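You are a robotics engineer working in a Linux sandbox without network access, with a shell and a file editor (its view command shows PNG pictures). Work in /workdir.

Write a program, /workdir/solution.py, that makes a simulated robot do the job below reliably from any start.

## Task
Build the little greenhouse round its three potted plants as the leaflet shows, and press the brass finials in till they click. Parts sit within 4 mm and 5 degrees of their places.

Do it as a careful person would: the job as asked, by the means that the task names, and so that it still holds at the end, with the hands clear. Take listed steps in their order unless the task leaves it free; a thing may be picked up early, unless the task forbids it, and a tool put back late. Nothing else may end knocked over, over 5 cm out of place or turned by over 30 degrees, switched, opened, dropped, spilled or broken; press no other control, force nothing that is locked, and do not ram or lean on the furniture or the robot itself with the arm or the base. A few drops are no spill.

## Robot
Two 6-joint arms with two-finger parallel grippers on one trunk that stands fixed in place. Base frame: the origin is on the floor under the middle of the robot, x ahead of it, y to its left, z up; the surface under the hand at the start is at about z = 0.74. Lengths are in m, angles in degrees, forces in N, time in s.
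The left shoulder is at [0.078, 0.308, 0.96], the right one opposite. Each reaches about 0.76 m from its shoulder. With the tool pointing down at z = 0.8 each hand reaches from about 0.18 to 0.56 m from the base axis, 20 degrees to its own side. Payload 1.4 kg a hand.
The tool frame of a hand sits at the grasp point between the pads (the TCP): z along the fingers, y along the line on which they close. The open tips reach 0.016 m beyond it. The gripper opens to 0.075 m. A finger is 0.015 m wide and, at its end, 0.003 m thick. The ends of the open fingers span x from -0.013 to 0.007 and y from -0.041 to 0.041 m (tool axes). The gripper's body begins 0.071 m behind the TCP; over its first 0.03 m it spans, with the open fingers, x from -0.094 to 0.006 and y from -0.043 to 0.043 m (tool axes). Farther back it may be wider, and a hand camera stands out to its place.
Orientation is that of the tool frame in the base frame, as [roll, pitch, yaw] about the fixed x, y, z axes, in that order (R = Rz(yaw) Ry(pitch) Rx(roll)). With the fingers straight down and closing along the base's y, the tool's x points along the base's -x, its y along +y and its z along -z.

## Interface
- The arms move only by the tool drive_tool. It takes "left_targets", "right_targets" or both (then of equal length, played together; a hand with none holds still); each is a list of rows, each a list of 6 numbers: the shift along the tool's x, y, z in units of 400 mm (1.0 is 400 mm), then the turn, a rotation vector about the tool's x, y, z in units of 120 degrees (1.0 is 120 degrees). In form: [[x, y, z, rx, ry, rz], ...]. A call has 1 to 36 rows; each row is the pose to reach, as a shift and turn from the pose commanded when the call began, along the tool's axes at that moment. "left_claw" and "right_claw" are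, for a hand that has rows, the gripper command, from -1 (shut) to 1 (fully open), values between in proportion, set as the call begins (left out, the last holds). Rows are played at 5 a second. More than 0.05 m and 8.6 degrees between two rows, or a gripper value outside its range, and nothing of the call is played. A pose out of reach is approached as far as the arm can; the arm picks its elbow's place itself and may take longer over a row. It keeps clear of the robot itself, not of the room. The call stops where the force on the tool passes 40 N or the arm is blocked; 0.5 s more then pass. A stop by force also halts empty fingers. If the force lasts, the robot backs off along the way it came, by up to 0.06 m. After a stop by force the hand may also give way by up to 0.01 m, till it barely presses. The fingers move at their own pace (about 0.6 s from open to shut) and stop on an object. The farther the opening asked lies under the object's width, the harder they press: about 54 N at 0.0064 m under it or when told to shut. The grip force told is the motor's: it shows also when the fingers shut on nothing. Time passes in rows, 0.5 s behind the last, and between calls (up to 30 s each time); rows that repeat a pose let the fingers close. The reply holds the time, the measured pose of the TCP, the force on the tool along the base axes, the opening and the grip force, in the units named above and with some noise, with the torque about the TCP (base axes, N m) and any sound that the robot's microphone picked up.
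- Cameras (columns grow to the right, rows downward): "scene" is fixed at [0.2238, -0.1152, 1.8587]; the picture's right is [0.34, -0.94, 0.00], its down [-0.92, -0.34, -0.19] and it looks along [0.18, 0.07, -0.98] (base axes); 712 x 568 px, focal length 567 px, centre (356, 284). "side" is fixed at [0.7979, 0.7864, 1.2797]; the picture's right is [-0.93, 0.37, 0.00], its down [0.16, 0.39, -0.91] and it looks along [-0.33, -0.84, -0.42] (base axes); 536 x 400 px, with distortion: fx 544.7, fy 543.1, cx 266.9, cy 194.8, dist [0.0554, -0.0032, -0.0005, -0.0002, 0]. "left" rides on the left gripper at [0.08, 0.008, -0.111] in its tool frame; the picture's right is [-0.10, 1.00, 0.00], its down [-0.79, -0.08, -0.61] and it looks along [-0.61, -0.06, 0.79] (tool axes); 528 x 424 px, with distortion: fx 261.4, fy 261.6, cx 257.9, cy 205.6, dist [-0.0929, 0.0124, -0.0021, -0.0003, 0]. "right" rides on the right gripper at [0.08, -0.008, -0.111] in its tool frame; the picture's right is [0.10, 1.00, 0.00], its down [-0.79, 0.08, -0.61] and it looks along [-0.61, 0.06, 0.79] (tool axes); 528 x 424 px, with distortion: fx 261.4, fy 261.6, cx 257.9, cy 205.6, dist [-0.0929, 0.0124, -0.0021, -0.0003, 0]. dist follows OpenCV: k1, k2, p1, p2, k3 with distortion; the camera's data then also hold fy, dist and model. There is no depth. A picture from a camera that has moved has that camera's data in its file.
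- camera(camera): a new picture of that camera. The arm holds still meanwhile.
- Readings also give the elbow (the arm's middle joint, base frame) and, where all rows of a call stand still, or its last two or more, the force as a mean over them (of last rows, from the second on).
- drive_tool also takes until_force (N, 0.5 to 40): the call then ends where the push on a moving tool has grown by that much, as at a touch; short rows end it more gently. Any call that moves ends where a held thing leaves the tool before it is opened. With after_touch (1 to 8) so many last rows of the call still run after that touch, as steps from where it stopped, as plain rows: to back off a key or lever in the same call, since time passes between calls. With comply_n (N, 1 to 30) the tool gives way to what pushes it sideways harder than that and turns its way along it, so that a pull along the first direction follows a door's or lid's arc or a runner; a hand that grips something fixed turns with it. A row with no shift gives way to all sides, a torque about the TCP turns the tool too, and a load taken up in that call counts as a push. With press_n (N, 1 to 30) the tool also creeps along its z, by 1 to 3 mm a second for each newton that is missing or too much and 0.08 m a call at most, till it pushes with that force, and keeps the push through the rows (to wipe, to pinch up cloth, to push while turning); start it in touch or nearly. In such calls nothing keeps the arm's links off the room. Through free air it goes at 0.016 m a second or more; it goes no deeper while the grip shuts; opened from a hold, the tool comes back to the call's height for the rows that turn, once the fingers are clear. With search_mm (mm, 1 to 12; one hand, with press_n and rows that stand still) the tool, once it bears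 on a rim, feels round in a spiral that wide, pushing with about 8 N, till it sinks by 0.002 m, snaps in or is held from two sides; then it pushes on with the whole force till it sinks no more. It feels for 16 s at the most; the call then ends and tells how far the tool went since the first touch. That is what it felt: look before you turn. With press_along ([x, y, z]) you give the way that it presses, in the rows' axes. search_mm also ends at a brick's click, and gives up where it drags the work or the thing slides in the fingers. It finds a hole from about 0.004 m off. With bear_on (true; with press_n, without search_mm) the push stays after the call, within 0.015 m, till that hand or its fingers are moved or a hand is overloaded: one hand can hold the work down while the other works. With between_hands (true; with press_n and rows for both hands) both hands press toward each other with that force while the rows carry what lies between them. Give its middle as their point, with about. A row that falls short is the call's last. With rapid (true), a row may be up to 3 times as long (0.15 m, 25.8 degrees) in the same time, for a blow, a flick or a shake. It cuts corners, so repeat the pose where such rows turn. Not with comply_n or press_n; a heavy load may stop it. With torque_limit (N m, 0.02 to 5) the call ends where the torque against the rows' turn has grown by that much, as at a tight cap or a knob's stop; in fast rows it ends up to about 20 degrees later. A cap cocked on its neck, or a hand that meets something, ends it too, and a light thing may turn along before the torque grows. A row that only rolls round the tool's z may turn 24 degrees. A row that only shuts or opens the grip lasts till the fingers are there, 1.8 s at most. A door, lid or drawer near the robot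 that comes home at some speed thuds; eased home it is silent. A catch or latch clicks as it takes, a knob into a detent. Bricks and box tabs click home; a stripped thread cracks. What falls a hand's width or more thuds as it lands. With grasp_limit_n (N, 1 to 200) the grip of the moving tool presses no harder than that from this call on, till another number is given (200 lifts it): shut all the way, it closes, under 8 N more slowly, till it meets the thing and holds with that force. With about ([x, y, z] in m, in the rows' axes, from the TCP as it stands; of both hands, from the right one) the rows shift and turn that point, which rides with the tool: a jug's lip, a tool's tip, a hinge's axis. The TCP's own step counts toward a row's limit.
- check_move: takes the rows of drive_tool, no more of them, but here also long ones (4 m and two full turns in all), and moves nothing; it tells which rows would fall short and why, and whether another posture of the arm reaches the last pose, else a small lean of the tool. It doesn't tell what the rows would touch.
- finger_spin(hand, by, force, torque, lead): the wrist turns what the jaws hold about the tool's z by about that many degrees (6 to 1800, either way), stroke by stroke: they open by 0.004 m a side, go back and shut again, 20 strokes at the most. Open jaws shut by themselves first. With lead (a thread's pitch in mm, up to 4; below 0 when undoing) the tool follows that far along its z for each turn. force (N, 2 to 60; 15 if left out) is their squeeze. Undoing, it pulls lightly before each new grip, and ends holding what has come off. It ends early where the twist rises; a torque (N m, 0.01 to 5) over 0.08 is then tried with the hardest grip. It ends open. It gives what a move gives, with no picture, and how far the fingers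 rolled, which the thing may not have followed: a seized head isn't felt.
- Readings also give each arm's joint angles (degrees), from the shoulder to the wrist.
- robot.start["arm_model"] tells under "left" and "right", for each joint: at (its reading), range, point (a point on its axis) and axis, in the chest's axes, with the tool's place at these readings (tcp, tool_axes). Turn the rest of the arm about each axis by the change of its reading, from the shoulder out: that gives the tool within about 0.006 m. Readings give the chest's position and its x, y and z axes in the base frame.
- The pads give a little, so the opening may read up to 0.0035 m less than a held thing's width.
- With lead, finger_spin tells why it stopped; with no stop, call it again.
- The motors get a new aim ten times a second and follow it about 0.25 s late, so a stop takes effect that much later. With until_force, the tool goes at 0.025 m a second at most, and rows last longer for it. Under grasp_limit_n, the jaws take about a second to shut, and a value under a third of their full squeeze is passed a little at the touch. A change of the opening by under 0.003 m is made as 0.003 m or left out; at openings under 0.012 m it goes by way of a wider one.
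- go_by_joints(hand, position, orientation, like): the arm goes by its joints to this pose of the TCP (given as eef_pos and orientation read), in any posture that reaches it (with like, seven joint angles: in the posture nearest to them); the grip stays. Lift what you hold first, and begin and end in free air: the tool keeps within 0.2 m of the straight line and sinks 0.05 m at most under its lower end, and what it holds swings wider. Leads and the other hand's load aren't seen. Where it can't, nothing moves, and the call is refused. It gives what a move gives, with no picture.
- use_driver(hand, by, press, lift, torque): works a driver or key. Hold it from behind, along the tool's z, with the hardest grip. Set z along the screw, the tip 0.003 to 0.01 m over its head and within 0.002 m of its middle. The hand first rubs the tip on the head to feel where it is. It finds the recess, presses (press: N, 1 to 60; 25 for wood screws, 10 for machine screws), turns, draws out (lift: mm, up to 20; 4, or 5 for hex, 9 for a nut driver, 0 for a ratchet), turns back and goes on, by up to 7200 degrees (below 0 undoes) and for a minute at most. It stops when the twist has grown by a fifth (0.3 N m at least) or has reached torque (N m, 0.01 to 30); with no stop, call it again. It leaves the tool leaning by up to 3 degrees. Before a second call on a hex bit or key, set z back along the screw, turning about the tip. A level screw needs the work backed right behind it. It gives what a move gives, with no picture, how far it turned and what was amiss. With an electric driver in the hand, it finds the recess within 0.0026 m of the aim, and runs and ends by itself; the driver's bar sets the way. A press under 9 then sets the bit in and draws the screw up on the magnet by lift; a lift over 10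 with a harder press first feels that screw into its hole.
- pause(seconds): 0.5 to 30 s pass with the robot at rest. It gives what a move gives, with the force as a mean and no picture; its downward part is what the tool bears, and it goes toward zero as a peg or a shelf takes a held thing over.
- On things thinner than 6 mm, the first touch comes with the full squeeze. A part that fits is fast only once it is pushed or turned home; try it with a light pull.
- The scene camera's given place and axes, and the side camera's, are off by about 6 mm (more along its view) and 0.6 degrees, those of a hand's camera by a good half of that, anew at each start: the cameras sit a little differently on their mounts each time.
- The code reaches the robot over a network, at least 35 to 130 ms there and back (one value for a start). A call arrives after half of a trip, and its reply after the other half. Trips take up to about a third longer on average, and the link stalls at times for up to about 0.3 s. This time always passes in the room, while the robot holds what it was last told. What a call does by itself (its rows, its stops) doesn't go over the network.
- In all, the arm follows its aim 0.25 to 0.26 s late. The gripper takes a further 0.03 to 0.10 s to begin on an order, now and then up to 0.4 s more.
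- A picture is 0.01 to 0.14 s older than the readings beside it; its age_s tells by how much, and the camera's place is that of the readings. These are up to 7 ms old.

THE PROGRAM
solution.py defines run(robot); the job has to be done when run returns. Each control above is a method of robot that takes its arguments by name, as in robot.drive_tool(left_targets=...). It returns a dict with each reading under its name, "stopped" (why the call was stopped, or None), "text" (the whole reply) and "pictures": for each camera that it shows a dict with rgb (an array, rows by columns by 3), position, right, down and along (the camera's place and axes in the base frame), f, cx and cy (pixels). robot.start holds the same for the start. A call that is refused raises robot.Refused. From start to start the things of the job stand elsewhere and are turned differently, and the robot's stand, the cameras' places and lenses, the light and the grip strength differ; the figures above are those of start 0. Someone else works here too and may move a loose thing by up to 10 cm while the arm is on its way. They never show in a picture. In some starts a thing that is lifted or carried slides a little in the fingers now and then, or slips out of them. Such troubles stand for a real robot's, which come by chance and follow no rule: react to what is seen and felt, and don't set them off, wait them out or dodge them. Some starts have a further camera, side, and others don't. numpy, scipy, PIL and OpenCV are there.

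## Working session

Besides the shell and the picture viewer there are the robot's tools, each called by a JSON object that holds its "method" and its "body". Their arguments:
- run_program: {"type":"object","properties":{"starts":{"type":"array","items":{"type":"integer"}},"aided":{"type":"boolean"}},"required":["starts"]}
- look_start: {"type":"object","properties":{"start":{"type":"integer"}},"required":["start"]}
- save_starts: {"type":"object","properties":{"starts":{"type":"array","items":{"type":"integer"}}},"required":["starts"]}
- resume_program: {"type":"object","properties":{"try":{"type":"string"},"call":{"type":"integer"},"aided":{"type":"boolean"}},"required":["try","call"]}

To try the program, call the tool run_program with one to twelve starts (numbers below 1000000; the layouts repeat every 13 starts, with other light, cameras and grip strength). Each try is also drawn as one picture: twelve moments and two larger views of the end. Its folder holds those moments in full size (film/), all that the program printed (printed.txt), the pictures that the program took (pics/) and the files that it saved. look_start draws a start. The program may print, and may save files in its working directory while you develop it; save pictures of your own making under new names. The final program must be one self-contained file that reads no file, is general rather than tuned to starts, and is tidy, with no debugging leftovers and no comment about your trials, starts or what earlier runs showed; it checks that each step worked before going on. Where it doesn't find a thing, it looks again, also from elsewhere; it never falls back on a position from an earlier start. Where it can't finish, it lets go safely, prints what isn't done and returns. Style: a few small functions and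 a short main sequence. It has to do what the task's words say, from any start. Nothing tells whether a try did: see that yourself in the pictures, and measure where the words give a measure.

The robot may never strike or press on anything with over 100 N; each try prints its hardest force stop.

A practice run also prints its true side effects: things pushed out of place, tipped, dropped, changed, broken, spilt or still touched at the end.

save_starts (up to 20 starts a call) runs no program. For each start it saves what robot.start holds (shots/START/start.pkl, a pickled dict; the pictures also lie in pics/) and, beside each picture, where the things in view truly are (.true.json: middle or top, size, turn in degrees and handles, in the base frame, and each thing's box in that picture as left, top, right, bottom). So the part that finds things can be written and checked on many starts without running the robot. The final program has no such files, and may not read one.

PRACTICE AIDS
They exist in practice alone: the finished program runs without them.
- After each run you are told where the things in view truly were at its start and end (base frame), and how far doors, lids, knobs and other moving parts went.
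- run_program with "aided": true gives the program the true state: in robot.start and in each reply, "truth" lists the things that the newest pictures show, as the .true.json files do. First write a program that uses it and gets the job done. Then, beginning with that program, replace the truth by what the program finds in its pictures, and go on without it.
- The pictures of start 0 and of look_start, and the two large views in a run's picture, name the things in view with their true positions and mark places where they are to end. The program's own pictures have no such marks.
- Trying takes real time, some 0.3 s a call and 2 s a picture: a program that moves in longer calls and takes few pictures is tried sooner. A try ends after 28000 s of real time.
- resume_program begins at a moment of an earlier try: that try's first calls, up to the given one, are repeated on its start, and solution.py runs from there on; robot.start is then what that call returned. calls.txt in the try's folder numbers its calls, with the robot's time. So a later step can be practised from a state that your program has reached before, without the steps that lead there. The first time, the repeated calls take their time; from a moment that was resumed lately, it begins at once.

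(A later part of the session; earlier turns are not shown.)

```bash
cd /workdir && cat src/e_shop.py src/g_find.py
```

```text
# ---------------------------------------------------------------- the workplace: what is where, looking at it, and getting about in it

STANDOFF = 0.035


class Trouble(Exception):
    """A step did not work as planned; the caller looks again and tries anew."""


def sliding(millimetres):
    """The doubt about the base when it may have slid so far on the mat."""
    return doubt((millimetres, millimetres, 0.02), (0.01, 0.01, 0.5 * millimetres))


class Part(Body):
    def __init__(self, name, parent, local, unsure):
        super().__init__(name, KINDS[name].shape)
        self.kind, self.home, self.width = KINDS[name], None, 0.0
        self.shown = self.due = self.plain = 0.0  # share of its edges in the last look, their number, and the share from overhead
        self.put(parent, local, unsure)

    def middle(self):
        return apply(self.pose, self.shape.middle)[0]

    def feet(self):
        return apply(self.local, self.kind.feet)

    def slip(self, millimetres, degrees):
        """The doubt that comes of sliding between the pads, or about on what the part stands on."""
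        square, pivot = (Y, 0 * Z) if self.parent.name == "hand" else (Z, apply(self.local, self.shape.middle)[0])
        carry = adjoint(inv(self.local) @ pose(pivot))
        return carry @ doubt(millimetres * (1 - square), degrees * square) @ carry.T

    def unsettle(self, millimetres, degrees):
        self.doubt = self.doubt + self.slip(millimetres, degrees) + doubt(millimetres / 4, degrees / 4)


class Shop:
    def __init__(self, robot):
        self.robot, self.random = robot, np.random.default_rng(0)
        self.arms = [Arm(self, hand) for hand in HANDS]
        for arm in self.arms:
            arm.read(robot.start)
            arm.lens = View(robot.start["pictures"][arm.hand], arm.eye)
        self.mat, self.trunk = Body("mat", mat_shape()), Body("trunk", TRUNK)
        self.base, self.room = Body("base", base_shape(), self.mat), Body("room", surroundings(), self.mat)
        self.base.doubt = sliding(0.5)
        self.parts, self.mirages, self.leads, self.given_up, self.heard, self.overhead = [], [], [], [], "", None
        self.berths = [(name, self.mat, pose(place)) for name, place in RACKED]

    def call(self, control, **arguments):
        try:
            reply = getattr(self.robot, control)(**arguments)
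        except self.robot.Refused as reason:
            raise Trouble(f"the robot refuses: {reason}") from None
        for arm in self.arms if control != "camera" else ():
            arm.read(reply)
        self.heard += str(reply.get("heard") or "")
        return reply

    def forget(self, part):
        """Give a part up as lost, and note where to look for it first. What is given up twice at one spot is a mirage."""
        self.parts.remove(part)
        self.mirages += [part.middle()] * (part.parent is self.mat)
        self.leads.append(apply(inv(self.mat.pose), part.middle())[0] * (1, 1, 0))
        for arm in self.arms:
            arm.held = None if arm.held is part else arm.held

    def check_holds(self):
        for arm in self.arms:
            if (part := arm.held) and arm.opening < max(part.width - 0.005, 0.0009):
                self.forget(part)
                raise Trouble(f"the {part.name} has slipped out")

    def jolt(self, millimetres):
        """Allow for the base having slid on the mat."""
        self.base.doubt = self.base.doubt + sliding(millimetres)

    def other(self, arm):
        return self.arms[arm is self.arms[0]]

    def standing(self, but=None):
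        """All that is not carried."""
        return [self.mat, self.base, self.room, self.trunk] + [p for p in self.parts if p.hangs_on(self.mat) and p is not but]

    def obstacles(self, arm):
        other = self.other(arm)
        return self.standing() + other.bodies + [other.held] * bool(other.held)

    def everything(self):
        return [self.mat, self.base, self.room, self.trunk] + self.parts + self.arms[0].bodies + self.arms[1].bodies

    def picture(self, camera):
        return self.call("camera", camera=camera)["pictures"][camera]

    def view(self, arm):
        return View(self.picture(arm.hand), arm.eye)

    def look(self, arms, wanted=None):
        """Take pictures from these hands, and fit the hands and the parts in sight to them. True if the wanted part shows."""
        views, scene = [self.view(arm) for arm in arms], self.everything()
        movers = [arm for arm in self.arms if arm in arms or (wanted and arm.held is wanted)]
        slopes = [arm.errors.slopes(arm.q, arm.strain) for arm in movers]
        for arm, H in zip(movers, slopes):
            arm.body.doubt = H @ arm.errors.cov @ H.T + doubt(0.1, 0.02)
        loose, built = ([root] + [p for p in self.parts if p.parent is root and p is not wanted] for root in (self.mat, self.base))
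        shaken = self.base.doubt[0, 0] > 0.001 ** 2
        for arm, view in zip(arms, views):
            rough_fit(arm.body, outlines([view], loose + built * (not shaken), scene, 8))
        if shaken:
            rough_fit(self.base, outlines(views, built, scene, 6))
        for arm, view in zip(arms, views):
            lines = outlines([view], loose + built, scene, 8)
            fine_fit([arm.body] + [self.base] * bool(shaken), lines, (5.0, 3.0))
            if support(lines) < 0.25:
                arm.body.local, view.lost = arm.body.expected, True
        if wanted:
            self.make_out(wanted, views, scene)
        for reaches, spacing in (((3.0,), 6), ((2.0, 1.5), 4)):
            lines = outlines([v for v in views if not v.lost], loose + built, scene, 1.5 * spacing)
            lines += outlines(views, [wanted] * bool(wanted), scene, 0.6 * spacing)
            parts = [p for p in self.parts if any(o.body is p for o in lines)]
            left = fine_fit([arm.body for arm in movers] + parts + [self.base], lines, reaches)
        self.base.put(self.mat, self.base.local, left[-6:, -6:] + sliding(0.1))
        blocks = [left[i:i + 6, i:i + 6] for i in range(0, len(left), 6)]
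        for part in self.parts:
            own = [o for o in lines if o.body is part]
            part.shown, part.due = support(own), sum(o.worth.sum() for o in own)
        for part, rest in zip(parts, blocks[len(movers):]):
            part.put(part.parent, *((part.local, rest + doubt(0.2, 0.2)) if part.shown > 0.35 else (part.expected, part.doubt)))
        for arm, H, rest in zip(movers, slopes, blocks):
            arm.errors.learn(H, arm.body.doubt, rest, twist_of(inv(arm.body.expected) @ arm.body.local))
            arm.update()
        return bool(wanted) and wanted.shown > 0.4

    def make_out(self, part, views, scene):
        """Get a part near its pose in the pictures. It may have slid or swung, and one that lies may be the other way round."""
        middle, unsure, tries = apply(part.local, part.shape.middle)[0], part.doubt, []
        reversible = part.parent is self.mat and part.name in ("finial", "post") and abs(part.local[2, 2]) < 0.5
        starts = [part.local] + [pose(middle, turn(Z, 180)) @ pose(-middle) @ part.local] * int(reversible)
        swung = []
        if part.parent.name == "hand":
            down = -part.parent.pose[2, :3] * (1, 0, 1)
            swung = [pose(way * down, turn(Y, angle)) @ part.local for way in (0, 0.012) for angle in (0, -18, 18, -40, 40)][1:]
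        for wide, enough, some in ((0, 1, starts), (1, 0.72, starts), (1, 0.45, swung)):
            for start in some if max([t[0] for t in tries], default=0) <= enough else ():
                part.put(part.parent, start)
                part.doubt = unsure + wide * part.slip(6, 7)
                for unknown in [part.slip(6, 7) + doubt(0.1, 0.1)] * wide + [unsure + doubt(1.0, 0.7)]:
                    rough_fit(part, outlines(views, [part], scene, 3), unknown)
                for reach in (4.0, 2.5):
                    lines = outlines(views, [part], scene, 3)
                    fine_fit([part], lines, (reach,))
                tries.append((support(lines) - 0.06 * wide - 0.06 * (some is swung), start, part.local, part.doubt))
        _, part.expected, part.local, part.doubt = max(tries, key=lambda t: t[0])

    def insight(self, arm, part, free):
        """What a look from an arm would tell of some bodies, going by the edges near the feet of a held part."""
        feet, H = apply(part.pose, part.kind.feet), 0
        near = [b for b in [self.base] + self.parts if b.shape.distance(apply(inv(b.pose), feet)).min() < 0.04]
        for o in outlines([arm.lens], near, self.everything(), 6):
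            J = np.einsum("ni,nij->nj", o.normal, o.motion(free))
            away = norm(apply(o.body.pose, o.points)[:, None] - feet).min(1)
            H = H + J.T @ (J * (o.worth * o.sure / (1 + (away / 0.03) ** 2))[:, None])
        return H

    def blur(self, arm, T, ways):
        """For each set of joint angles of the other arm, the doubt that a look would leave about the feet of a part held at a pose."""
        part, watcher, blurs = arm.held, self.other(arm), []
        arm.show(arm.ik(T))
        free, feet = [arm.body, part, watcher.body], apply(part.pose, part.kind.feet)
        known = np.linalg.inv(block_diag(doubt(3, 1), part.slip(3, 4) + doubt(1, 1), doubt(3, 1))) + self.insight(arm, part, free)
        J = np.concatenate([shifts(body.pose, feet) for body in free[:2]], 2) * np.array([1, 1, 0.4])[:, None]
        for q in ways:
            watcher.show(q)
            left = np.linalg.inv(known + self.insight(watcher, part, free))[:12, :12]
            blurs.append(np.sqrt(np.einsum("nij,jk,nik->n", J, left, J).mean()))
        for each in self.arms:
            each.show(each.q)
        return np.array(blurs)

    def gaps(self, arm, q, opening, bodies):
        """How far the arm and its load keep from the bodies, at each set of joint angles."""
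        balls, own = arm.balls(q, opening)
        if arm.held:
            balls = np.concatenate([balls, carried(arm.frames(q)[-1] @ arm.held.local, arm.held.kind.balls)], -2)
        return np.minimum(clearance(balls, bodies), own + 0.02)

    def kept_upright(self, arm, ways):
        """These ways with more corners, each turned so that the held pot stands upright there."""
        inner = np.concatenate([np.linspace(ways[:, k], ways[:, k + 1], n + 1, axis=1)[:, 1:] for k, n in enumerate((1, 5, 1))], 1)[:, :-1]
        T = arm.frames(inner)[-1] @ arm.held.local
        inner = arm.ik(pose(T[..., :3, 3], rot(np.cross(T[..., :3, 2], Z)) @ T[..., :3, :3]) @ inv(arm.held.local))
        ways = np.concatenate([ways[:, :1], inner, ways[:, -1:]], 1)
        halfway = arm.frames((ways[:, 1:] + ways[:, :-1]) / 2)[-1] @ arm.held.local
        return ways[np.all(arm.room(inner) > 2, 1) & np.all(halfway[..., 2, 2] > 0.93, 1)]

    def route(self, arm, goal, opening):
        """Corners of a clear way to the goal: straight if possible, else the shortest among some random raised ones."""
        bodies, start = self.obstacles(arm), arm.q
        ends = self.gaps(arm, np.array([start, goal]), opening, bodies)
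        upright = arm.held and arm.held.name in POTS and (arm.frames(np.array([start, goal]))[-1] @ arm.held.local)[:, 2, 2].min() > 0.95
        lift = np.array([0, -1, 0.1, 0.9, 0, 0])
        for spread in (0, 0.05, 0.12, 0.2, 0.3, 0.45, 0.15, 0.3):
            count = 80 if spread else 1
            shares = self.random.uniform((0, 0.7), (0.3, 1), (count, 2))[..., None]
            vias = start + shares * (goal - start) + spread * self.random.normal(size=(count, 2, 6))
            vias += (0.35 + spread) * bool(spread) * self.random.uniform(size=(count, 2, 1)) * lift
            vias = np.clip(vias, np.minimum(LOW + 0.12, np.minimum(start, goal)), np.maximum(HIGH - 0.12, np.maximum(start, goal)))
            ways = np.concatenate([np.broadcast_to(start, (count, 1, 6)), vias, np.broadcast_to(goal, (count, 1, 6))], 1)
            ways = self.kept_upright(arm, ways) if upright else ways
            ways = ways[np.argsort(norm(np.diff(ways, axis=1) * (1, 1, 1, 0.6, 0.5, 0.3)).sum(1))]
            for some in (ways[i:i + 8] for i in range(0, len(ways), 8)):
                counts = [14] + [26 // (ways.shape[1] - 3)] * (ways.shape[1] - 3) + [14]
                q = np.concatenate([np.linspace(some[:, k], some[:, k + 1], n, axis=1) for k, n in enumerate(counts)], 1)
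                tips = fk(arm.hand, q)[..., :3, 3]
                gone, ahead = tips - tips[:, :1], tips - tips[:, -1:]
                needed = np.minimum(ends[0] + 0.2 * norm(gone), ends[1] + 0.2 * norm(ahead)) - 0.003
                lowest = np.minimum(tips[:, :1, 2] + 0.5 * norm(gone[..., :2]), tips[:, -1:, 2] + 0.5 * norm(ahead[..., :2])) - 0.01
                clear = np.all((tips[..., 2] > np.minimum(lowest, MAT_TOP + 0.09)) & (q[..., 1] > min(start[1], goal[1], 0) - 0.2), 1)
                clear[clear] = np.all(self.gaps(arm, q[clear], opening, bodies) >= np.minimum(needed[clear], 0.022), 1) if clear.any() else False
                if clear.any():
                    return some[clear.argmax()]
        return None

    def draw_off(self, arm):
        """Move a hand a little backward or upward, by the way with the most room."""
        T = arm.body.pose
        ways = np.array([unit(k * Z - (1 - k) * T[:3, 2] + 1e-6) for k in (0.5, 0.75, 0.25, 1, 0)])
        q = arm.ik(pose(ways[:, None] * STANDOFF * np.array([0.2, 0.45, 0.7, 1])[:, None]) @ T)
        gaps = self.gaps(arm, q, arm.opening, self.obstacles(arm))
        way = ways[(gaps.min(1) + 0.1 * gaps.mean(1) + 0.002 * np.minimum(arm.room(q).min(1) - 2, 0)).argmax()]
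        arm.line(pose(STANDOFF * way) @ T, 0.007)

    def go(self, arm, goal, opening=None, alone=False):
        """Bring an arm to these joint angles, with the other one out of the way if need be."""
        other, width = self.other(arm), max(arm.opening, opening or 0)
        movable = not (alone or other.held)
        if movable and self.gaps(arm, goal[None], width, other.bodies)[0] < 0.025:
            self.park(other)
        if self.gaps(arm, arm.q[None], width, self.obstacles(arm))[0] < 0.008:
            self.draw_off(arm)
        corners = self.route(arm, goal, width)
        if corners is None and movable:
            self.park(other)
            corners = self.route(arm, goal, width)
        if corners is None:
            self.draw_off(arm)
            corners = self.route(arm, goal, width)
        if corners is None or not arm.travel(corners, opening):
            arm.shunned.append(arm.frames(goal)[-1])
            raise Trouble(f"no clear way for the {arm.hand} arm")

    def resting(self, arm):
        return np.radians([55 * SIDE[arm.hand], 0, -5, 75, 0, 0])

    def park(self, arm):
        if norm(arm.q - self.resting(arm)) > 0.15:
            self.go(arm, self.resting(arm), alone=True)

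    def clear_away(self):
        """Park both arms, the one with more room first."""
        for arm in sorted(self.arms, key=lambda a: -SIDE[a.hand] * a.body.pose[1, 3]):
            self.park(arm)

    def watch(self, arm, points, keep_off=(), near=0.2, steep=0.6, judge=None):
        """Bring an arm's camera to where it sees the points best, clear of the given bodies. A judge may add costs of its own."""
        count, middle = 15000, points.mean(0)
        back = turn(Z, self.random.uniform(0, 360, count)) @ turn(Y, self.random.uniform(5, 80, count)) @ Z
        side = unit(np.cross(Z, back))
        aimed = np.stack([side, np.cross(-back, side), -back], -1) @ turn(Z, self.random.uniform(-180, 180, count)) @ turn(X, -19)
        q = np.vstack([arm.q, arm.ik(pose(middle + back * self.random.uniform(near, near + 0.18, (count, 1)), aimed) @ inv(arm.eye.local))])
        q = q[((arm.room(q) > 6) & (np.abs(q[:, 4]) < 1.1)) | (np.arange(len(q)) == 0)][:1000]
        balls, own = arm.balls(q, 0.0)
        clear = (own > 0.01) & (clearance(balls, self.standing() + list(keep_off), 0.04) > 0.03)
        if not clear.any():
            return False
        q = q[clear]
        tools = arm.frames(q)[-1]
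        eyes = tools @ arm.eye.local
        seen = apply(inv(eyes), points)
        framed = (np.abs(seen[..., 0]) < 0.75 * seen[..., 2]) & (np.abs(seen[..., 1] + 0.38 * seen[..., 2]) < 0.32 * seen[..., 2])
        costs = 6 * norm(seen).mean(1) + 4 * (1 - framed.mean(1)) + 0.25 * norm(q - arm.q) + 0.4 * (norm(q - arm.q) > 0) + 2 * arm.qualms(tools)
        costs += 1.5 * (unit(eyes[:, :3, 3] - middle)[:, 2] - steep) ** 2
        best = np.argsort(costs)[:60]
        for i in best:
            rays = points - eyes[i, :3, 3]
            costs[i] += 4 * np.mean(cast(self.standing() + list(keep_off), eyes[i, :3, 3], unit(rays))[0] < norm(rays) - 0.02)
        best = best[np.argsort(costs[best])[:24]]
        goal = q[best[(costs[best] + (judge(q[best]) if judge else 0)).argmin()]]
        if norm(goal - arm.q) > 0:
            self.go(arm, goal, 0.0)
        return True


# ---------------------------------------------------------------- finding the kit and its loose parts

def camera_pose(picture):
    return pose(picture["position"], np.array([picture["right"], picture["down"], picture["along"]]).T)


def level_grid(low, high, height, grain):
    x, y = np.meshgrid(*(np.arange(a, b + grain / 2, grain) for a, b in zip(low, high)), indexing="ij")
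    return np.stack([x, y, np.full(x.shape, height)], -1)


def from_above(bodies, reach, grain):
    """The height and material of some bodies, seen from straight above on a square grid."""
    half = np.ceil(reach / grain) * grain
    grid = level_grid((-half, -half), (half, half), 0.0, grain)
    depth, material, _ = cast(bodies, 20 * Z, unit(grid.reshape(-1, 3) - 20 * Z))
    return 20 - depth.reshape(grid.shape[:2]), material.reshape(grid.shape[:2])


def scene_view(shop):
    return View(shop.picture("scene"), shop.overhead)


def find_kit(shop, picture):
    """Place the mat, and the scene camera with it. False if the picture does not bear it out."""
    shop.overhead = Body("scene camera")
    shop.overhead.put(None, camera_pose(picture), doubt((6, 6, 10), 0.6))
    view, grid = View(picture, shop.overhead), level_grid((-0.1, -0.9), (1.2, 0.9), MAT_TOP, 0.004)
    tone = sample(view.tones, view.project(grid))
    green = np.clip((-0.12 - tone[..., 1]) / 0.1, 0, 1).astype(np.float32)
    found = []
    for yaw in range(-12, 13, 3):
        shop.mat.put(None, pose(R=turn(Z, yaw)))
        material = from_above([shop.mat, shop.base], 0.48, 0.004)[1]
        mat = (material == MATERIAL["mat"]).astype(np.float32)
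        score = cv2.filter2D(green, -1, 2 * mat - cv2.dilate(mat, np.ones((35, 35))), borderType=cv2.BORDER_CONSTANT)
        found.append((score.max(), yaw, grid.reshape(-1, 3)[score.argmax()]))
    _, yaw, middle = max(found, key=lambda f: f[0])
    shop.mat.put(None, pose(middle, turn(Z, yaw)), doubt((15, 15, 0.3), (0.02, 0.02, 3)))
    shop.parts = [Part(name, shop.mat, pose(place), doubt(0.8, 0.8)) for name, place in RACKED]
    for reaches in ((6.0, 4.0), (3.0, 2.0)):
        lines = outlines([view], [shop.mat, shop.base] + shop.parts, shop.everything())
        fine_fit([shop.mat, shop.overhead], lines, reaches)
    return support([o for o in lines if o.body is shop.base]) > 0.4


def lying(shape, x, y, R):
    """The pose of a part that lies in this attitude with its middle over a point, and the doubt about it."""
    corners = (shape.corners - shape.middle) @ R.T + (x, y, 0)
    under = corners[corners[:, 2] < corners[:, 2].min() + 0.002]
    inside = [(mm(180, 400) - np.abs(p[..., :2] - mm(-35, 0))).min(-1) for p in (np.array([x, y]), under)]
    height, unsure = (0, 0.5) if inside[0] > 0.003 else (-TABLE_DEPTH, 0.5) if inside[1].max() < -0.003 else (-TABLE_DEPTH / 2, 4)
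    axes = np.kron(np.eye(2), R.T)
    spread = doubt((3, 3, unsure), (2 * unsure, 2 * unsure, np.degrees(0.005 / norm(shape.high - shape.low))))
    return pose((x, y, height - corners[:, 2].min()), R) @ pose(-shape.middle), axes @ spread @ axes.T


def evidence(shop, view, grid, materials):
    """For some materials, how much more the picture looks like them than like the bare mat or table, from 0 to 1."""
    origin, points = view.eye.pose[:3, 3], apply(shop.mat.pose, grid)
    uv = view.project(points)
    coarse = points[::2, ::2]
    behind = cast(shop.everything(), origin, unit(coarse.reshape(-1, 3) - origin))[1].reshape(coarse.shape[:2])
    behind = np.kron(behind, np.ones((2, 2), int))[:len(grid), :grid.shape[1]]
    behind[~view.inside(uv) | (apply(inv(view.eye.pose), points)[..., 2] < 0)] = MATERIAL["clutter"]
    tone = sample(view.tones, uv)
    mat, table = behind == MATERIAL["mat"], np.isin(behind, (MATERIAL["table"], MATERIAL["unknown"]))
    usual = [np.median(tone[ground], 0) if ground.sum() > 200 else TONES[MATERIAL[name]]
             for ground, name in ((mat, "mat"), (behind == MATERIAL["table"], "table"))]
    near = [cv2.dilate(ground.astype(np.uint8), np.ones((5, 5))) > 0 for ground in (mat, table)]
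    bare = np.min([np.where(n, norm(tone - colour), 9) for n, colour in zip(near, usual)], 0)
    free = cv2.erode((mat | table).astype(np.uint8), np.ones((2, 2)))
    tone = tone - usual[0] + TONES[MATERIAL["mat"]]
    return {m: (free * bare / (bare + norm(tone - TONES[m]) + 0.03)).astype(np.float32) for m in materials}


def candidates(shop, view, name, R, count):
    """The places where a part in this attitude looks most likely from above, as (score, x, y, attitude)."""
    kind, grain = KINDS[name], 0.002
    reach = norm(kind.shape.high - kind.shape.middle) + 0.008
    height, material = from_above([Body(name, kind.shape, None, lying(kind.shape, 0, 0, R)[0])], reach, grain / 2)
    there = np.isfinite(height).astype(np.uint8)
    ring = cv2.dilate(there, np.ones((13, 13))) - cv2.dilate(there, np.ones((5, 5)))
    sizes = {m: np.sqrt(np.sum(material == m)) for m in np.unique(material[there > 0])}
    stencils = {m: 4 * ((material == m) / size ** 2 - ring / ring.sum()) * size / sum(sizes.values()) for m, size in sizes.items()}
    grid = level_grid(mm(-300, -460), mm(260, 560), np.median(height[there > 0]) - 0.008 * (name in POTS), grain)
    likely = evidence(shop, view, grid, sizes)
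    yaws = np.arange(0, 360 / len(kind.turns) if R[2, 2] > 0.99 else 360, np.degrees(0.004 / reach))
    scores = np.zeros((len(yaws),) + grid.shape[:2], np.float32)
    for (i, yaw), m in itertools.product(enumerate(yaws), sizes):
        spin = cv2.getRotationMatrix2D((len(there) // 2,) * 2, yaw, 1)
        stencil = cv2.warpAffine(cv2.GaussianBlur(stencils[m], (3, 3), 0), spin, there.shape)[::2, ::2]
        scores[i] += cv2.filter2D(likely[m], -1, stencil, borderType=cv2.BORDER_CONSTANT)
    best, yaw, found = scores.max(0), yaws[scores.argmax(0)], []
    best[shop.room.shape.distance(grid.reshape(-1, 3) * (1, 1, 0)).reshape(best.shape) < 0] = 0
    for _ in range(count):
        i = np.unravel_index(best.argmax(), best.shape)
        found.append((best[i], *grid[i][:2], turn(Z, yaw[i]) @ R))
        best[norm(grid - grid[i]) < 0.015] = 0
    return found


def sightings(shop, view, name):
    """Parts of this name that a view may show, lying about or standing in a berth, each with its merit."""
    kind, close, found = KINDS[name], view.eye is not shop.overhead, []
    guesses = [(score, Part(name, shop.mat, *lying(kind.shape, x, y, attitude))) for R in kind.rests[:1 + close]
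               for score, x, y, attitude in candidates(shop, view, name, R, 5)]
    guesses += [(None, Part(name, parent, place, doubt(1.5, 1.5))) for what, parent, place in shop.berths if what == name and close]
    for score, part in guesses:
        lines = outlines([view], [part], shop.everything() + [part], 2)
        if lines and sum(norm(part.middle() - place) < 0.012 for place in 2 * [p.middle() for p in shop.parts] + shop.mirages) < 2:
            fine_fit([part], lines, (2.5, 2.0))
            part.put(part.parent, part.local, part.doubt)
            borne, others = support(lines), [body for body in shop.standing() if body is not shop.room]
            part.plain = 0 if close else borne
            if score is None:
                found.append((2.5 * (borne - 0.45), part))
            elif borne > 0.5 * close and clearance(carried(pose(0.005 * Z) @ part.pose, kind.balls)[None], others)[0] > -0.005:
                found.append((score * (0.4 + borne), part))
    return found


def search(shop, view, least):
    """Add to the known parts the missing ones that a view shows, the plainest first. Gives them with their merits."""
    names, found = missing(shop), []
    while names:
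        rivals = set(names) & set(POTS) if names[0] in POTS else names[:1]
        merit, part = max([s for name in sorted(rivals) for s in sightings(shop, view, name)], key=lambda s: s[0], default=(0, None))
        if merit > least:
            shop.parts.append(part)
            found.append((merit, part))
            names.remove(part.name)
        else:
            names = [name for name in names if name not in rivals]
    return found


def fit_mount(shop, arm):
    """Find how a hand's camera sits from where it sees the fingers."""
    shots = []
    for opening in (OPEN, 0.02):
        arm.grip(opening)
        shots.append((shop.view(arm), hand_bodies(arm.opening)))
    for _, (palm, *_) in shots:
        palm.put(None, arm.body.pose)
    arm.eye.put(arm.body, MOUNTS[arm.hand], doubt(2.5, 0.25))
    for reaches in ((7.0, 4.0), (3.0, 2.0)):
        fine_fit([arm.eye], [o for view, hand in shots for o in outlines([view], hand[1:], hand)], reaches)


def get_bearings(shop, arm):
    """Learn an arm's errors by looking at the kit from a few sides."""
    for i, middle in enumerate([mm(-20, 60 * SIDE[arm.hand], 20), mm(-90, 200, 20), mm(-40, 0, 20)]):
        shop.watch(arm, apply(shop.mat.pose, middle + mm((-90, -120, 0), (90, 120, 0), (-90, 120, 0), (90, -120, 0))), near=0.3 - 0.03 * i)
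        if i == 0:
            fit_mount(shop, arm)
        shop.look([arm])
    shop.park(arm)


def spare(shop, name):
    return [p for p in shop.parts if p.name == name and p.home is None]


def missing(shop):
    return list((Counter(LOOSE + [name for name, _ in RACKED]) - Counter(p.name for p in shop.parts)).elements())


def peer(shop, spot):
    """Search round a spot of the mat with a hand camera."""
    points = apply(shop.mat.pose, spot + np.c_[0.08 * SQUARE, np.zeros(4)])
    for arm in shop.arms[::1 if points[:, 1].mean() > 0 else -1]:
        if missing(shop) and shop.watch(arm, points, near=0.22, steep=0.9):
            shop.look([arm])
            return search(shop, shop.view(arm), 0.25)


def follow_leads(shop):
    while shop.leads:
        peer(shop, shop.leads.pop())


def take_stock(shop, needed):
    """See from overhead that the spare parts lie where they did, and look for the missing ones: where they were last
    known to be, from overhead, and at last all over the mat."""
    follow_leads(shop)
    shop.clear_away()
    view = scene_view(shop)
    for part in [p for p in shop.parts if p.name in LOOSE and p.home is None]:
        before, part.plain = part.plain, support(outlines([view], [part], shop.everything(), 2))
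        if part.plain < 0.75 * before - 0.15:
            shop.forget(part)
    for merit, part in search(shop, view, 0.1):
        if merit < 0.3:
            shop.forget(part)
    follow_leads(shop)
    if missing(shop) != shop.given_up or not spare(shop, needed):
        for y, x in itertools.product((420, 270, 120, -30, -180, -330), (-180, 10)):
            peer(shop, mm(x, y, 0))
        shop.mirages = [] if missing(shop) else shop.mirages
    shop.given_up = missing(shop)


def survey(shop):
    for arm in shop.arms:
        arm.sync()
        arm.travel(np.array([arm.q, shop.resting(arm)]))
    if not any(find_kit(shop, shop.picture("scene")) for _ in range(3)):
        raise Trouble("the kit is not in sight")
    search(shop, scene_view(shop), 0.3)
    for arm in shop.arms:
        get_bearings(shop, arm)
```

```bash
cd /workdir && cat src/f_plan.py && cat dev/harness.py && cat dev/cfg.json
```

```text
# ---------------------------------------------------------------- choosing grips

PASSING, PARKING = 4.0, 3.0


class Grips:
    """Tool poses in a part's frame, each with the width between the pads, a cost, and the skew at which it is taken."""

    def __init__(self, poses, widths, costs, skews=None):
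        self.poses, self.widths, self.costs = poses, widths, costs
        self.skews = np.zeros(len(poses)) if skews is None else skews

    def __getitem__(self, which):
        which = np.atleast_1d(which)
        return Grips(self.poses[which], self.widths[which], self.costs[which], self.skews[which])

    def __len__(self):
        return len(self.poses)

    def times(self, count):
        return self[np.tile(np.arange(len(self)), count)]

    def turned(self, turns):
        more = self.times(len(turns))
        more.poses = (turns[:, None] @ self.poses).reshape(-1, 4, 4)
        return more

    def skewed(self, skews):
        more = self.times(len(skews))
        more.skews = np.repeat(skews, len(self))
        return more

    def taken(self):
        return self.poses @ pose(R=turn(X, self.skews))

    def opening(self):
        return np.minimum(self.widths + 0.018 + 0.0007 * np.abs(self.skews), OPEN)


def grips_of(kind):
    """Every pinch of a kind from all round its closing axis, where the fingers keep off the part."""
    poses, widths, costs = [], [], []
    for (point, axis, width, bite, cost), s in itertools.product(kind.pinches, BOTH):
        ahead = -X if axis[2] else -Z
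        R = np.c_[np.cross(s * axis, ahead), s * axis, ahead] @ turn(Y, np.arange(-180, 180, 7.5))
        poses += list(pose(mm(*point), R) @ pose(mm(0, 0, bite - 16)))
        widths, costs = widths + [width / 1000] * len(R), costs + [cost] * len(R)
    grips = Grips(np.array(poses), np.array(widths), np.array(costs))
    balls = hand_balls(grips.poses, grips.widths + 0.008)
    deep = (np.arange(balls.shape[1]) >= 2 * len(FINGER_BALLS))
    part = [Body("part", kind.shape)]
    return grips[(clearance(balls[:, ~deep], part) > 0.002) & (clearance(balls[:, deep], part) > 0.008)]


def best_few(costs, count):
    order = np.argsort(costs)[:count]
    return order[np.isfinite(costs[order])]


def ease(arm, T, opening, bodies):
    """A cost for each tool pose that grows near the ends of the joints' ranges and near the bodies; infinite beyond."""
    q, costs = arm.ik(T), np.full(len(T), np.inf)
    left = arm.room(q)
    ok = np.flatnonzero(left > 3)
    if len(ok):
        balls, own = arm.balls(q[ok], np.broadcast_to(opening, len(T))[ok])
        gap = 1000 * np.minimum(clearance(balls, bodies, 0.01), own)
        tight = (np.maximum(8 - gap, 0) / 4) ** 2 + 1.5 * np.maximum(2 - gap, 0)
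        cramped = (np.maximum(10 - left[ok], 0) / 5) ** 2 + (np.maximum(np.degrees(np.abs(q[ok, 4])) - 45, 0) / 16) ** 2
        skyward = 4 * np.maximum(T[ok, 2, :3] @ arm.eye.local[:3, 2] + 0.3, 0)
        costs[ok] = np.where(gap > -2, tight + cramped + skyward + arm.qualms(T[ok]), np.inf)
    return costs


def ease_along(arm, T, shifts, opening, bodies, costs):
    """The worst ease on a passage, for the poses whose cost so far is finite."""
    costs, opening = costs.copy(), np.broadcast_to(opening, len(T))
    for shift in shifts:
        ok = np.isfinite(costs)
        costs[ok] = np.maximum(costs[ok], ease(arm, pose(np.broadcast_to(shift, (len(T), 3))[ok]) @ T[ok], opening[ok], bodies))
    return costs


def ease_to_leave(arm, T, opening, bodies, costs, up=Z):
    """The best way for open fingers to come and go: backward, upward or between. Gives costs and ways."""
    ways = [unit(k * up - (1 - k) * T[:, :3, 2] + 1e-6) for k in (0.5, 1, 0)]
    tries = np.array([ease_along(arm, T, [way * STANDOFF * k for k in (1, 0.3, 0.65)], opening, bodies, costs) + 0.05 * i
                      for i, way in enumerate(ways)])
    return tries.min(0), np.array(ways)[tries.argmin(0), np.arange(len(T))]


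class Plan:
    """How a part gets to its place: straight from a grip, by way of the other hand, or by way of a new spot on the mat."""

    def __init__(self, shop, part, place, depth):
        self.shop, self.part, self.kind, self.place, self.depth = shop, part, part.kind, place, depth
        self.goals = place @ self.kind.turns
        self.bodies, self.grips, self.memo = shop.standing(but=part), grips_of(part.kind), {}

    def remembered(self, key, work):
        if key not in self.memo:
            self.memo[key] = work()
        return self.memo[key]

    def placing(self, arm, grips):
        """Cost of setting the part from each grip, with the best (turn of the goal, height of release) for it."""
        choices = list(itertools.product(self.goals, self.kind.drops))
        T = np.concatenate([pose(drop * Z) @ self.shop.base.pose @ goal @ grips.poses for goal, drop in choices])
        drops, opening = np.repeat([drop for _, drop in choices], len(grips)), np.tile(grips.widths, len(choices))
        rises = [(share * (self.depth + 0.015 - drops))[:, None] * Z for share in (1, 0.5, 0.15)]
        costs = ease(arm, T, opening + 0.011, self.bodies)
        costs = ease_along(arm, T, rises, opening, self.bodies, costs)
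        costs = ease_to_leave(arm, T, opening + 0.011, self.bodies + [Body("goal", self.kind.shape, self.shop.base, self.place)], costs)[0]
        ok = np.isfinite(costs)
        q = arm.ik(pose((self.depth - drops[ok])[:, None] * Z) @ T[ok])
        stretch = np.maximum(-36 - np.degrees(q[:, 2]), 0) / 14
        costs[ok] += 4 * np.abs(jacobian(arm.hand, q)[:, 2, 3:]).sum(1) + stretch ** 2 + 80 * drops[ok] + (1 + T[ok, 2, 2]) / 2
        costs = costs.reshape(len(choices), -1)
        seen = apply(inv(grips.poses @ arm.eye.local), self.kind.feet)
        unseen = np.any(np.abs(seen[..., :2]) > seen[..., 2:] * (0.9, 0.62), -1).mean(1)
        return costs.min(0) + grips.costs + unseen, [choices[i] for i in costs.argmin(0)]

    def picking(self, arm, grips, where):
        """Cost of taking each grip on the part where it lies, and the way to come in."""
        T = pose(0.003 * Z) @ where @ grips.taken()
        bodies = self.bodies + [Body("part", self.kind.shape, None, where)] * (where.ndim == 2)
        askew = np.abs(T[:, 2, 1]) > 0.1 + 0.016 * np.abs(grips.skews)
        costs = np.where(askew, 3 if where.ndim == 2 and np.abs(where[2, :3]).max() < 0.995 else np.inf, 0.0)
        costs = ease_along(arm, T, [0 * Z, 0.03 * Z], grips.opening(), bodies, costs)
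        costs, ways = ease_to_leave(arm, T, grips.opening(), bodies, costs)
        return costs + (grips.skews / 9) ** 2 + 0.5 * (grips.skews != 0) + grips.costs * np.abs(grips.skews) / 8, ways

    def worth(self, arm, passes):
        """The grips from which an arm does best, with that many passes allowed, and their costs."""
        def work():
            if passes:
                grips = self.grips[self.shop.random.permutation(len(self.grips))[:90]]
                costs = self.passing(arm, grips, passes)[0] + grips.costs
            else:
                grips, costs = self.grips, self.placing(arm, self.grips)[0]
            best = best_few(costs + self.shop.random.uniform(0, 1.5, len(costs)) * (costs > costs.min()), 36)
            return grips[best], costs[best]
        return self.remembered((arm.hand, passes), work)

    def meetings(self, arm, count):
        """Random poses of a hand in the room in front of the robot, with its joints far from their ends."""
        random = self.shop.random
        R = rot(unit(random.normal(size=(6 * count, 3))) * random.uniform(0, np.pi, (6 * count, 1))) @ turn(Y, 130)
        T = pose(random.uniform((0.25, -0.15, 0.93), (0.5, 0.2, 1.12), (6 * count, 3)), R)
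        return T[arm.room(arm.ik(T)) > 15]

    def passing(self, arm, grips, passes):
        """Cost of going on from each grip by passing the part to the other hand, and that hand's grip."""
        other = self.shop.other(arm)
        takes, values = self.worth(other, passes - 1)
        takes, values = takes.turned(self.kind.turns), np.tile(values, len(self.kind.turns))
        meetings = self.remembered(arm.hand, lambda: self.meetings(arm, 200))
        costs, chosen = np.full(len(grips), np.inf), [None] * len(grips)
        for i in range(len(grips) if len(takes) else 0):
            relative = inv(grips.poses[i]) @ takes.poses
            gaps = clearance(hand_balls(relative, takes.opening()), hand_bodies(grips.widths[i] + 0.014), 0.035)
            totals = np.where(gaps > 0.016, values + PASSING + 100 * (0.035 - gaps), np.inf)
            for k in best_few(totals, 6):
                if np.sum(other.room(other.ik(meetings @ relative[k])) > 10) > 2:
                    costs[i], chosen[i] = totals[k], takes[k]
                    break
        return costs, chosen

    def free_spots(self, attitude):
        """Random poses of the part on the mat, in this attitude, that keep well away from all else."""
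        random, count, shape = self.shop.random, 400, self.kind.shape
        middle = np.c_[random.uniform((-0.19, -0.33), (0.06, 0.33), (count, 2)), np.full(count, ((shape.middle - shape.corners) @ attitude[2]).max())]
        spots = pose(middle, turn(Z, random.uniform(0, 360, count)) @ attitude) @ pose(-shape.middle)
        on_mat = np.all(np.abs(apply(spots, self.kind.balls[:, :3])[..., :2] - mm(-35, 0)) < mm(172, 392), (1, 2))
        spots = self.shop.mat.pose @ spots[on_mat]
        return spots[clearance(carried(pose(0.02 * Z) @ spots, self.kind.balls * (1, 1, 1, 0) + (0, 0, 0, 0.018)), self.bodies) > 0][:60]

    def refuge(self, arm):
        """Where to lay the held part when it can't be built in: at rest if the grip allows, else as low as it goes."""
        leans = [turn(Y, lean) @ self.kind.rests[0] @ T[:3, :3] for lean in range(0, 91, 15) for T in self.kind.turns[::max(1, len(self.kind.turns) // 4)]]
        for spots in (self.free_spots(attitude) for attitude in leans):
            costs = ease(arm, pose(0.003 * Z) @ spots @ inv(self.part.local), self.part.width + 0.011, self.bodies)
            if np.isfinite(costs).any():
                return spots[costs.argmin()]
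        raise Trouble(f"there is no room to lay the {self.name} down")

    def spots(self):
        """Free spots on the mat from which the part can go straight to its place, and their costs."""
        spots = self.free_spots(self.kind.rests[0])
        costs = np.full(len(spots), np.inf)
        for arm in self.shop.arms:
            grips, values = self.worth(arm, 0)
            grips, values = grips.turned(self.kind.turns), np.tile(values, len(self.kind.turns))
            if len(grips) and len(spots):
                picks = self.picking(arm, grips.times(len(spots)), np.repeat(spots, len(grips), 0))[0]
                costs = np.minimum(costs, (picks.reshape(len(spots), -1) + values).min(1))
        best = best_few(costs, 16)
        return spots[best], costs[best]

    def parking(self, arm, grips):
        """Cost of going on from each grip by setting the part down elsewhere, and where."""
        spots, values = self.remembered("spots", self.spots) if self.name in LOOSE else ([], [])
        if not len(spots):
            return np.full(len(grips), np.inf), [None] * len(grips)
        spots, values = (spots[:, None] @ self.kind.turns).reshape(-1, 4, 4), np.repeat(values, len(self.kind.turns))
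        tries = grips.times(len(spots))
        tries.skews[:] = 0
        costs = self.picking(arm, tries, np.repeat(spots, len(grips), 0))[0].reshape(len(spots), -1) + values[:, None]
        return costs.min(0) + PARKING, spots[costs.argmin(0)]

    @property
    def name(self):
        return self.part.name

    def least(self):
        return min(self.worth(arm, 0)[1].min(initial=np.inf) for arm in self.shop.arms)

    def onward(self, arm, grips):
        """For each grip the cheapest way on, as (cost, what to do, how). Dearer ways are worked out only if needed."""
        ways = (("place", 0, lambda: self.placing(arm, grips)), ("park", PARKING, lambda: self.parking(arm, grips)),
                ("pass", PASSING, lambda: self.passing(arm, grips, 1)), ("pass", 2 * PASSING, lambda: self.passing(arm, grips, 2)))
        best = [(np.inf, None, None)] * len(grips)
        for what, least, work in ways:
            if min(b[0] for b in best) > least + self.least() + 1 or not least:
                costs, hows = work()
                best = [(c, what, how) if c < b[0] else b for c, how, b in zip(costs + (what != "place") * grips.costs / 2, hows, best)]
        return best

    def first_grip(self):
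        """The cost of this plan, the part, and the arm, the grip and the way in with which to take the part up."""
        count = len(self.kind.turns) * len(self.kind.skews)
        grips, found = self.grips.turned(self.kind.turns).skewed(self.kind.skews), []
        options = [(arm, *self.picking(arm, grips, self.part.pose)) for arm in self.shop.arms]
        for arm, costs, ways in options:
            totals = costs + np.tile(self.placing(arm, self.grips)[0], count)
            found += [(totals[i], arm, grips[i], ways[i]) for i in best_few(totals, 1)]
        for arm, costs, ways in options:
            some = best_few(costs + grips.costs + self.shop.random.uniform(0, 1.5, len(costs)), 40)
            if len(some) and min([f[0] for f in found], default=np.inf) > self.least() + PARKING + costs.min():
                found += [(costs[i] + on[0], arm, grips[i], ways[i]) for i, on in zip(some, self.onward(arm, grips[some]))]
        cost, *first = min(found, key=lambda f: f[0], default=(np.inf,))
        return cost, self.part, *first
# ---- development harness
import pickle, time, os, traceback, json
np.set_printoptions(precision=1, suppress=True, linewidth=200)
CFG = json.load(open('/workdir/dev/cfg.json'))
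class Rec:
    def __init__(s, robot): s.r, s.n, s.start, s.t, s.log, s.Refused = robot, 0, robot.start, 0, [], robot.Refused
    def __getattr__(s, name):
        def f(**k):
            r = getattr(s.r, name)(**k); s.n += 1; s.t = r.get('time', s.t)
            if name == 'camera': s.last = r
            else: s.log.append((s.n, name, k, {a: b for a, b in r.items() if a != 'pictures'}))
            if r.get('stopped') or r.get('heard'): say('REPLY', name, r.get('stopped'), r.get('heard'))
            return r
        return f
LOG = open('log.txt', 'w') if __name__ not in ('__main__', 'x') else None
def say(*a):
    import re
    s = re.sub(r'np\.(float64|int64)\(([^)]*)\)', r'\2', ' '.join([f'[{REC.n}]'] + [str(x) for x in a])).replace('array', '')
    if LOG: print(s, file=LOG, flush=True)
    if not s.split('] ', 1)[1].startswith(('  ', 'take', 'set_', 'hand_', 'DONE', '===', 'peer', 'REPLY drive_tool None snap')): _print(s[:150], flush=True)
_print = print
def print(*a, **k):
    if REC and not k: say(*a)
    else: _print(*a, **k)
def snapshot(shop):
    par = lambda p: 'mat' if p.parent is shop.mat else 'base' if p.parent is shop.base else [a.body for a in shop.arms].index(p.parent)
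    return pickle.dumps(dict(n=REC.n if REC else 0, mat=shop.mat.local, base=(shop.base.local, shop.base.doubt), strains=[a.strain for a in shop.arms], over=shop.overhead.local, mirages=shop.mirages, random=shop.random,
        parts=[(p.name, par(p), {k: v for k, v in vars(p).items() if k not in ('parent', 'shape', 'kind')}) for p in shop.parts],
        arms=[(a.errors.mean, a.errors.cov, a.eye.local, a.lag, a.reading, a.aim, a.opening) for a in shop.arms]))
def restore(shop, blob):
    d = pickle.loads(blob); shop.mat.put(None, d['mat']); shop.overhead = Body('scene', None, None, d['over']); shop.mirages = d['mirages']; shop.random = d['random']; shop.parts = []
    for a, (m, c, e, lag, a.reading, a.aim, a.opening) in zip(shop.arms, d['arms']):
        a.errors.mean[:] = m; a.errors.cov = c; a.eye.put(a.body, e); a.lag = lag; a.held = None; a.update()
    for n, par, v in d['parts']:
        if v['home'] is not None: par = 'base'
        p = Part(n, getattr(shop, par) if par in ('mat', 'base') else shop.arms[par].body, np.eye(4), None); vars(p).update(v); shop.parts.append(p)
        if par not in ('mat', 'base'): shop.arms[par].held = p
    if 'base' in d:
        shop.base.put(shop.mat, *d['base'])
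        for a, a.strain in zip(shop.arms, d['strains']): a.update()
    return d['n']
def overlay(view, bodies, scene, s=2):
    im = cv2.resize(np.clip(view.raw[..., ::-1], 0, 255).astype(np.uint8), None, fx=s, fy=s, interpolation=cv2.INTER_CUBIC)
    for o in outlines([view], bodies, scene, 4):
        for u in o.pixels(): cv2.circle(im, tuple(((u + .5) * s * 16 - 8).astype(int)), 4 * s, (255, 0, 255), -1, cv2.LINE_AA, 4)
    return im
U = np.array([1000] * 3 + [57.3] * 3)
def based(T0, T1): return np.r_[T1[:3, 3] - T0[:3, 3], rotvec(T1 @ inv(T0))] * U
REC = None
def instrument():
    look0, view0 = Shop.look, Shop.view
    def view(self, arm):
        v = view0(self, arm); v.pic = REC.last['pictures'][arm.hand]; v.raw = v.pic['rgb']; self.views.append(v); return v
    def look(self, arms, wanted=None):
        self.views = []; blob = snapshot(self); A = [a.body.pose for a in arms]; P = wanted.local if wanted else None; B = self.base.local
        ok = look0(self, arms, wanted); sc = self.everything()
        say('  look', *[f'{a.hand[0]}{"LOST" * v.lost} {based(T, a.body.pose)}' for a, T, v in zip(arms, A, self.views)], f'{wanted.name} {wanted.shown:.2f} {twist_of(inv(P) @ wanted.local) * U} sd {np.sqrt(np.diag(wanted.doubt)) * U}' if wanted else '', *(['BASE', twist_of(self.base.local)[[0, 1, 5]] * U[[0, 1, 5]]] if norm(based(B, self.base.local)) > 0.5 else []))
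        if CFG.get('pics', 1):
            pickle.dump((blob, [a.hand for a in arms], self.parts.index(wanted) if wanted else None, [{**v.pic, 'rgb': cv2.imencode('.png', v.raw)[1]} for v in self.views]), open(f'look{REC.n:04d}.pkl', 'wb'))
            cv2.imwrite(f'look{REC.n:04d}.jpg', np.hstack([overlay(v, [self.mat, self.base] + self.parts, sc)[:600] for v in self.views]))
        return ok
    Shop.look, Shop.view = look, view
    def wrap(name, note):
        f0 = globals()[name]
        def f(*a, **k):
            if note and note(*a): say(name, note(*a))
            return f0(*a, **k)
        globals()[name] = f
    tilt = lambda T: np.degrees(np.arccos(np.clip(-T[2, 2], -1, 1))).round()
    wrap('take', lambda shop, part, arm, grip, way: (part.name, arm.hand, 'at', part.local[:3, 3] * 1000, 'tilt', tilt(part.pose @ grip.poses[0]), 'skew', grip.skews[0], grip.poses[0, :3, 3] * 1000))
    wrap('set_in_place', lambda shop, arm, depth, goal, drop: (arm.hand, 'opening', round(arm.opening * 1000, 1), 'tilt', tilt(goal @ inv(arm.held.local)), 'drop', drop))
    wrap('hand_over', lambda shop, arm, plan, grip: arm.hand); wrap('set_down', lambda shop, arm, spot: (arm.hand, spot[:3, 3] * 1000))
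    wrap('peer', lambda shop, spot: (missing(shop), spot[:2] * 1000) if missing(shop) else None)
    search0, blur0, stock0 = search, Shop.blur, take_stock
    def search1(shop, view, least):
        blob = snapshot(shop); names = missing(shop); F = search0(shop, view, least)
        if names:
            say('  search', view.eye.name, names, [(p.name, round(float(m), 2), (p.local[:3, 3] * 1000).round().tolist()) for m, p in F])
            pic = list(REC.last['pictures'].values())[0]; pickle.dump((blob, view.eye.name, {**pic, 'rgb': cv2.imencode('.png', pic['rgb'])[1]}), open(f'search{REC.n:04d}.pkl', 'wb'))
        return F
    def blur(shop, *a):
        t = time.process_time(); b = blur0(shop, *a); say('  blur', (np.sort(b)[[0, len(b) // 2, -1]] * 1000).round(2).tolist(), '%.1fs' % (time.process_time() - t)); return b
    def stock(shop, name):
        stock0(shop, name); say('  stock', ' '.join('%s %.2f' % (p.name[:2], p.plain) for p in shop.parts if p.home is None and p.name in LOOSE))
    globals().update(search=search1, take_stock=stock); Shop.blur = blur
    sink0, settle0 = sink, Arm.settle
    def sink1(arm, T, feet, *a, **k):
        n = REC.n; ok = sink0(arm, T, feet, *a, **k); say('  sink', ok, REC.n - n, (arm.misses(T, feet)[[0, -1][:len(feet)]] * 1000).round(1).tolist(), 'F', arm.force); return ok
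    def settle1(arm, T, feet, *a):
        n = REC.n; ok = settle0(arm, T, feet, *a); say('  settle', ok, REC.n - n, (arm.misses(T, feet).mean(0) * 1000), based(arm.body.pose, T)[3:], 'n %.1f' % worst(arm.amiss(T, feet, a[0])[0]), 'bend %.0f' % (np.degrees(arm.q[2]) + 76)); return ok
    dip0, push0 = Arm.dip, Arm.push
    def dip(arm, d):
        T = arm.body.pose; ok = dip0(arm, d); say('  dip %.1f' % (d * 1000), based(T, arm.body.pose)[:3], 'F', arm.force); return ok
    def push(arm, f, *a):
        T = arm.body.pose; ok = push0(arm, f, *a); say('  push', f, based(T, arm.body.pose), 'F', arm.force, 'op %.1f' % (arm.opening * 1000)); return ok
    Arm.dip, Arm.push = dip, push; globals().update(settle0=settle0, dip0=dip0)
    globals()['sink'] = sink1; Arm.settle = settle1
def run(robot):
    global REC
    REC = Rec(robot); instrument(); shop = Shop(REC); shop.views = []; t0 = time.time()
    try:
        if robot.start['time'] > 0:
            import glob
            ds = [(f, pickle.load(open(f, 'rb'))) for f in sorted(glob.glob('/workdir/runs/*/step*.pkl'), reverse=True)]
            f, d = min(ds, key=lambda x: round(sum(norm(r[4] - a.reading) for r, a in zip(x[1]['arms'], shop.arms)), 2))
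            print('resume', f); REC.n = restore(shop, pickle.dumps(d))
        else:
            survey(shop)
            for a in shop.arms: say('  ', a.hand, 'offsets', np.degrees(a.errors.offset(a.reading)), 'stand', a.errors.mean[:6] * U, 'lag', np.degrees(a.lag).ravel())
        first = sum(p.home is not None for p in shop.parts)
        if CFG.get('extra'): globals().update(locals()); exec(open(CFG['extra']).read(), globals()); return
        for i, (name, place, depth) in list(enumerate(STEPS))[first:CFG.get('until', 99)]:
            open(f'step{i:02d}_{REC.n}.pkl', 'wb').write(snapshot(shop)); say(f'=== {i} {name} t={REC.t:.0f} real={time.time() - t0:.0f}')
            if not fit(shop, name, place, depth / 1000): say('FAILED'); break
            p = [p for p in shop.parts if p.home is not None and norm(p.home[:3, 3] - place[:3, 3]) < 1e-4][0]; say('DONE', name, based(p.home, p.local))
        else: open(f'step{i + 1:02d}_{REC.n}.pkl', 'wb').write(snapshot(shop))
        stand_down(shop)
    except Exception: traceback.print_exc(file=__import__('sys').stdout)
    finally: say('END', sum(p.home is not None for p in shop.parts), f't={REC.t:.0f} real={time.time() - t0:.0f}'); pickle.dump(REC.log, open('log.pkl', 'wb'))
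{"extra": "/workdir/dev/x8.py", "steps": [3,4,5,6,8,9,11,12,13,14,15,16], "tests": ["post","wide","narrow","eaves","gable","ridge","finial"]}
```

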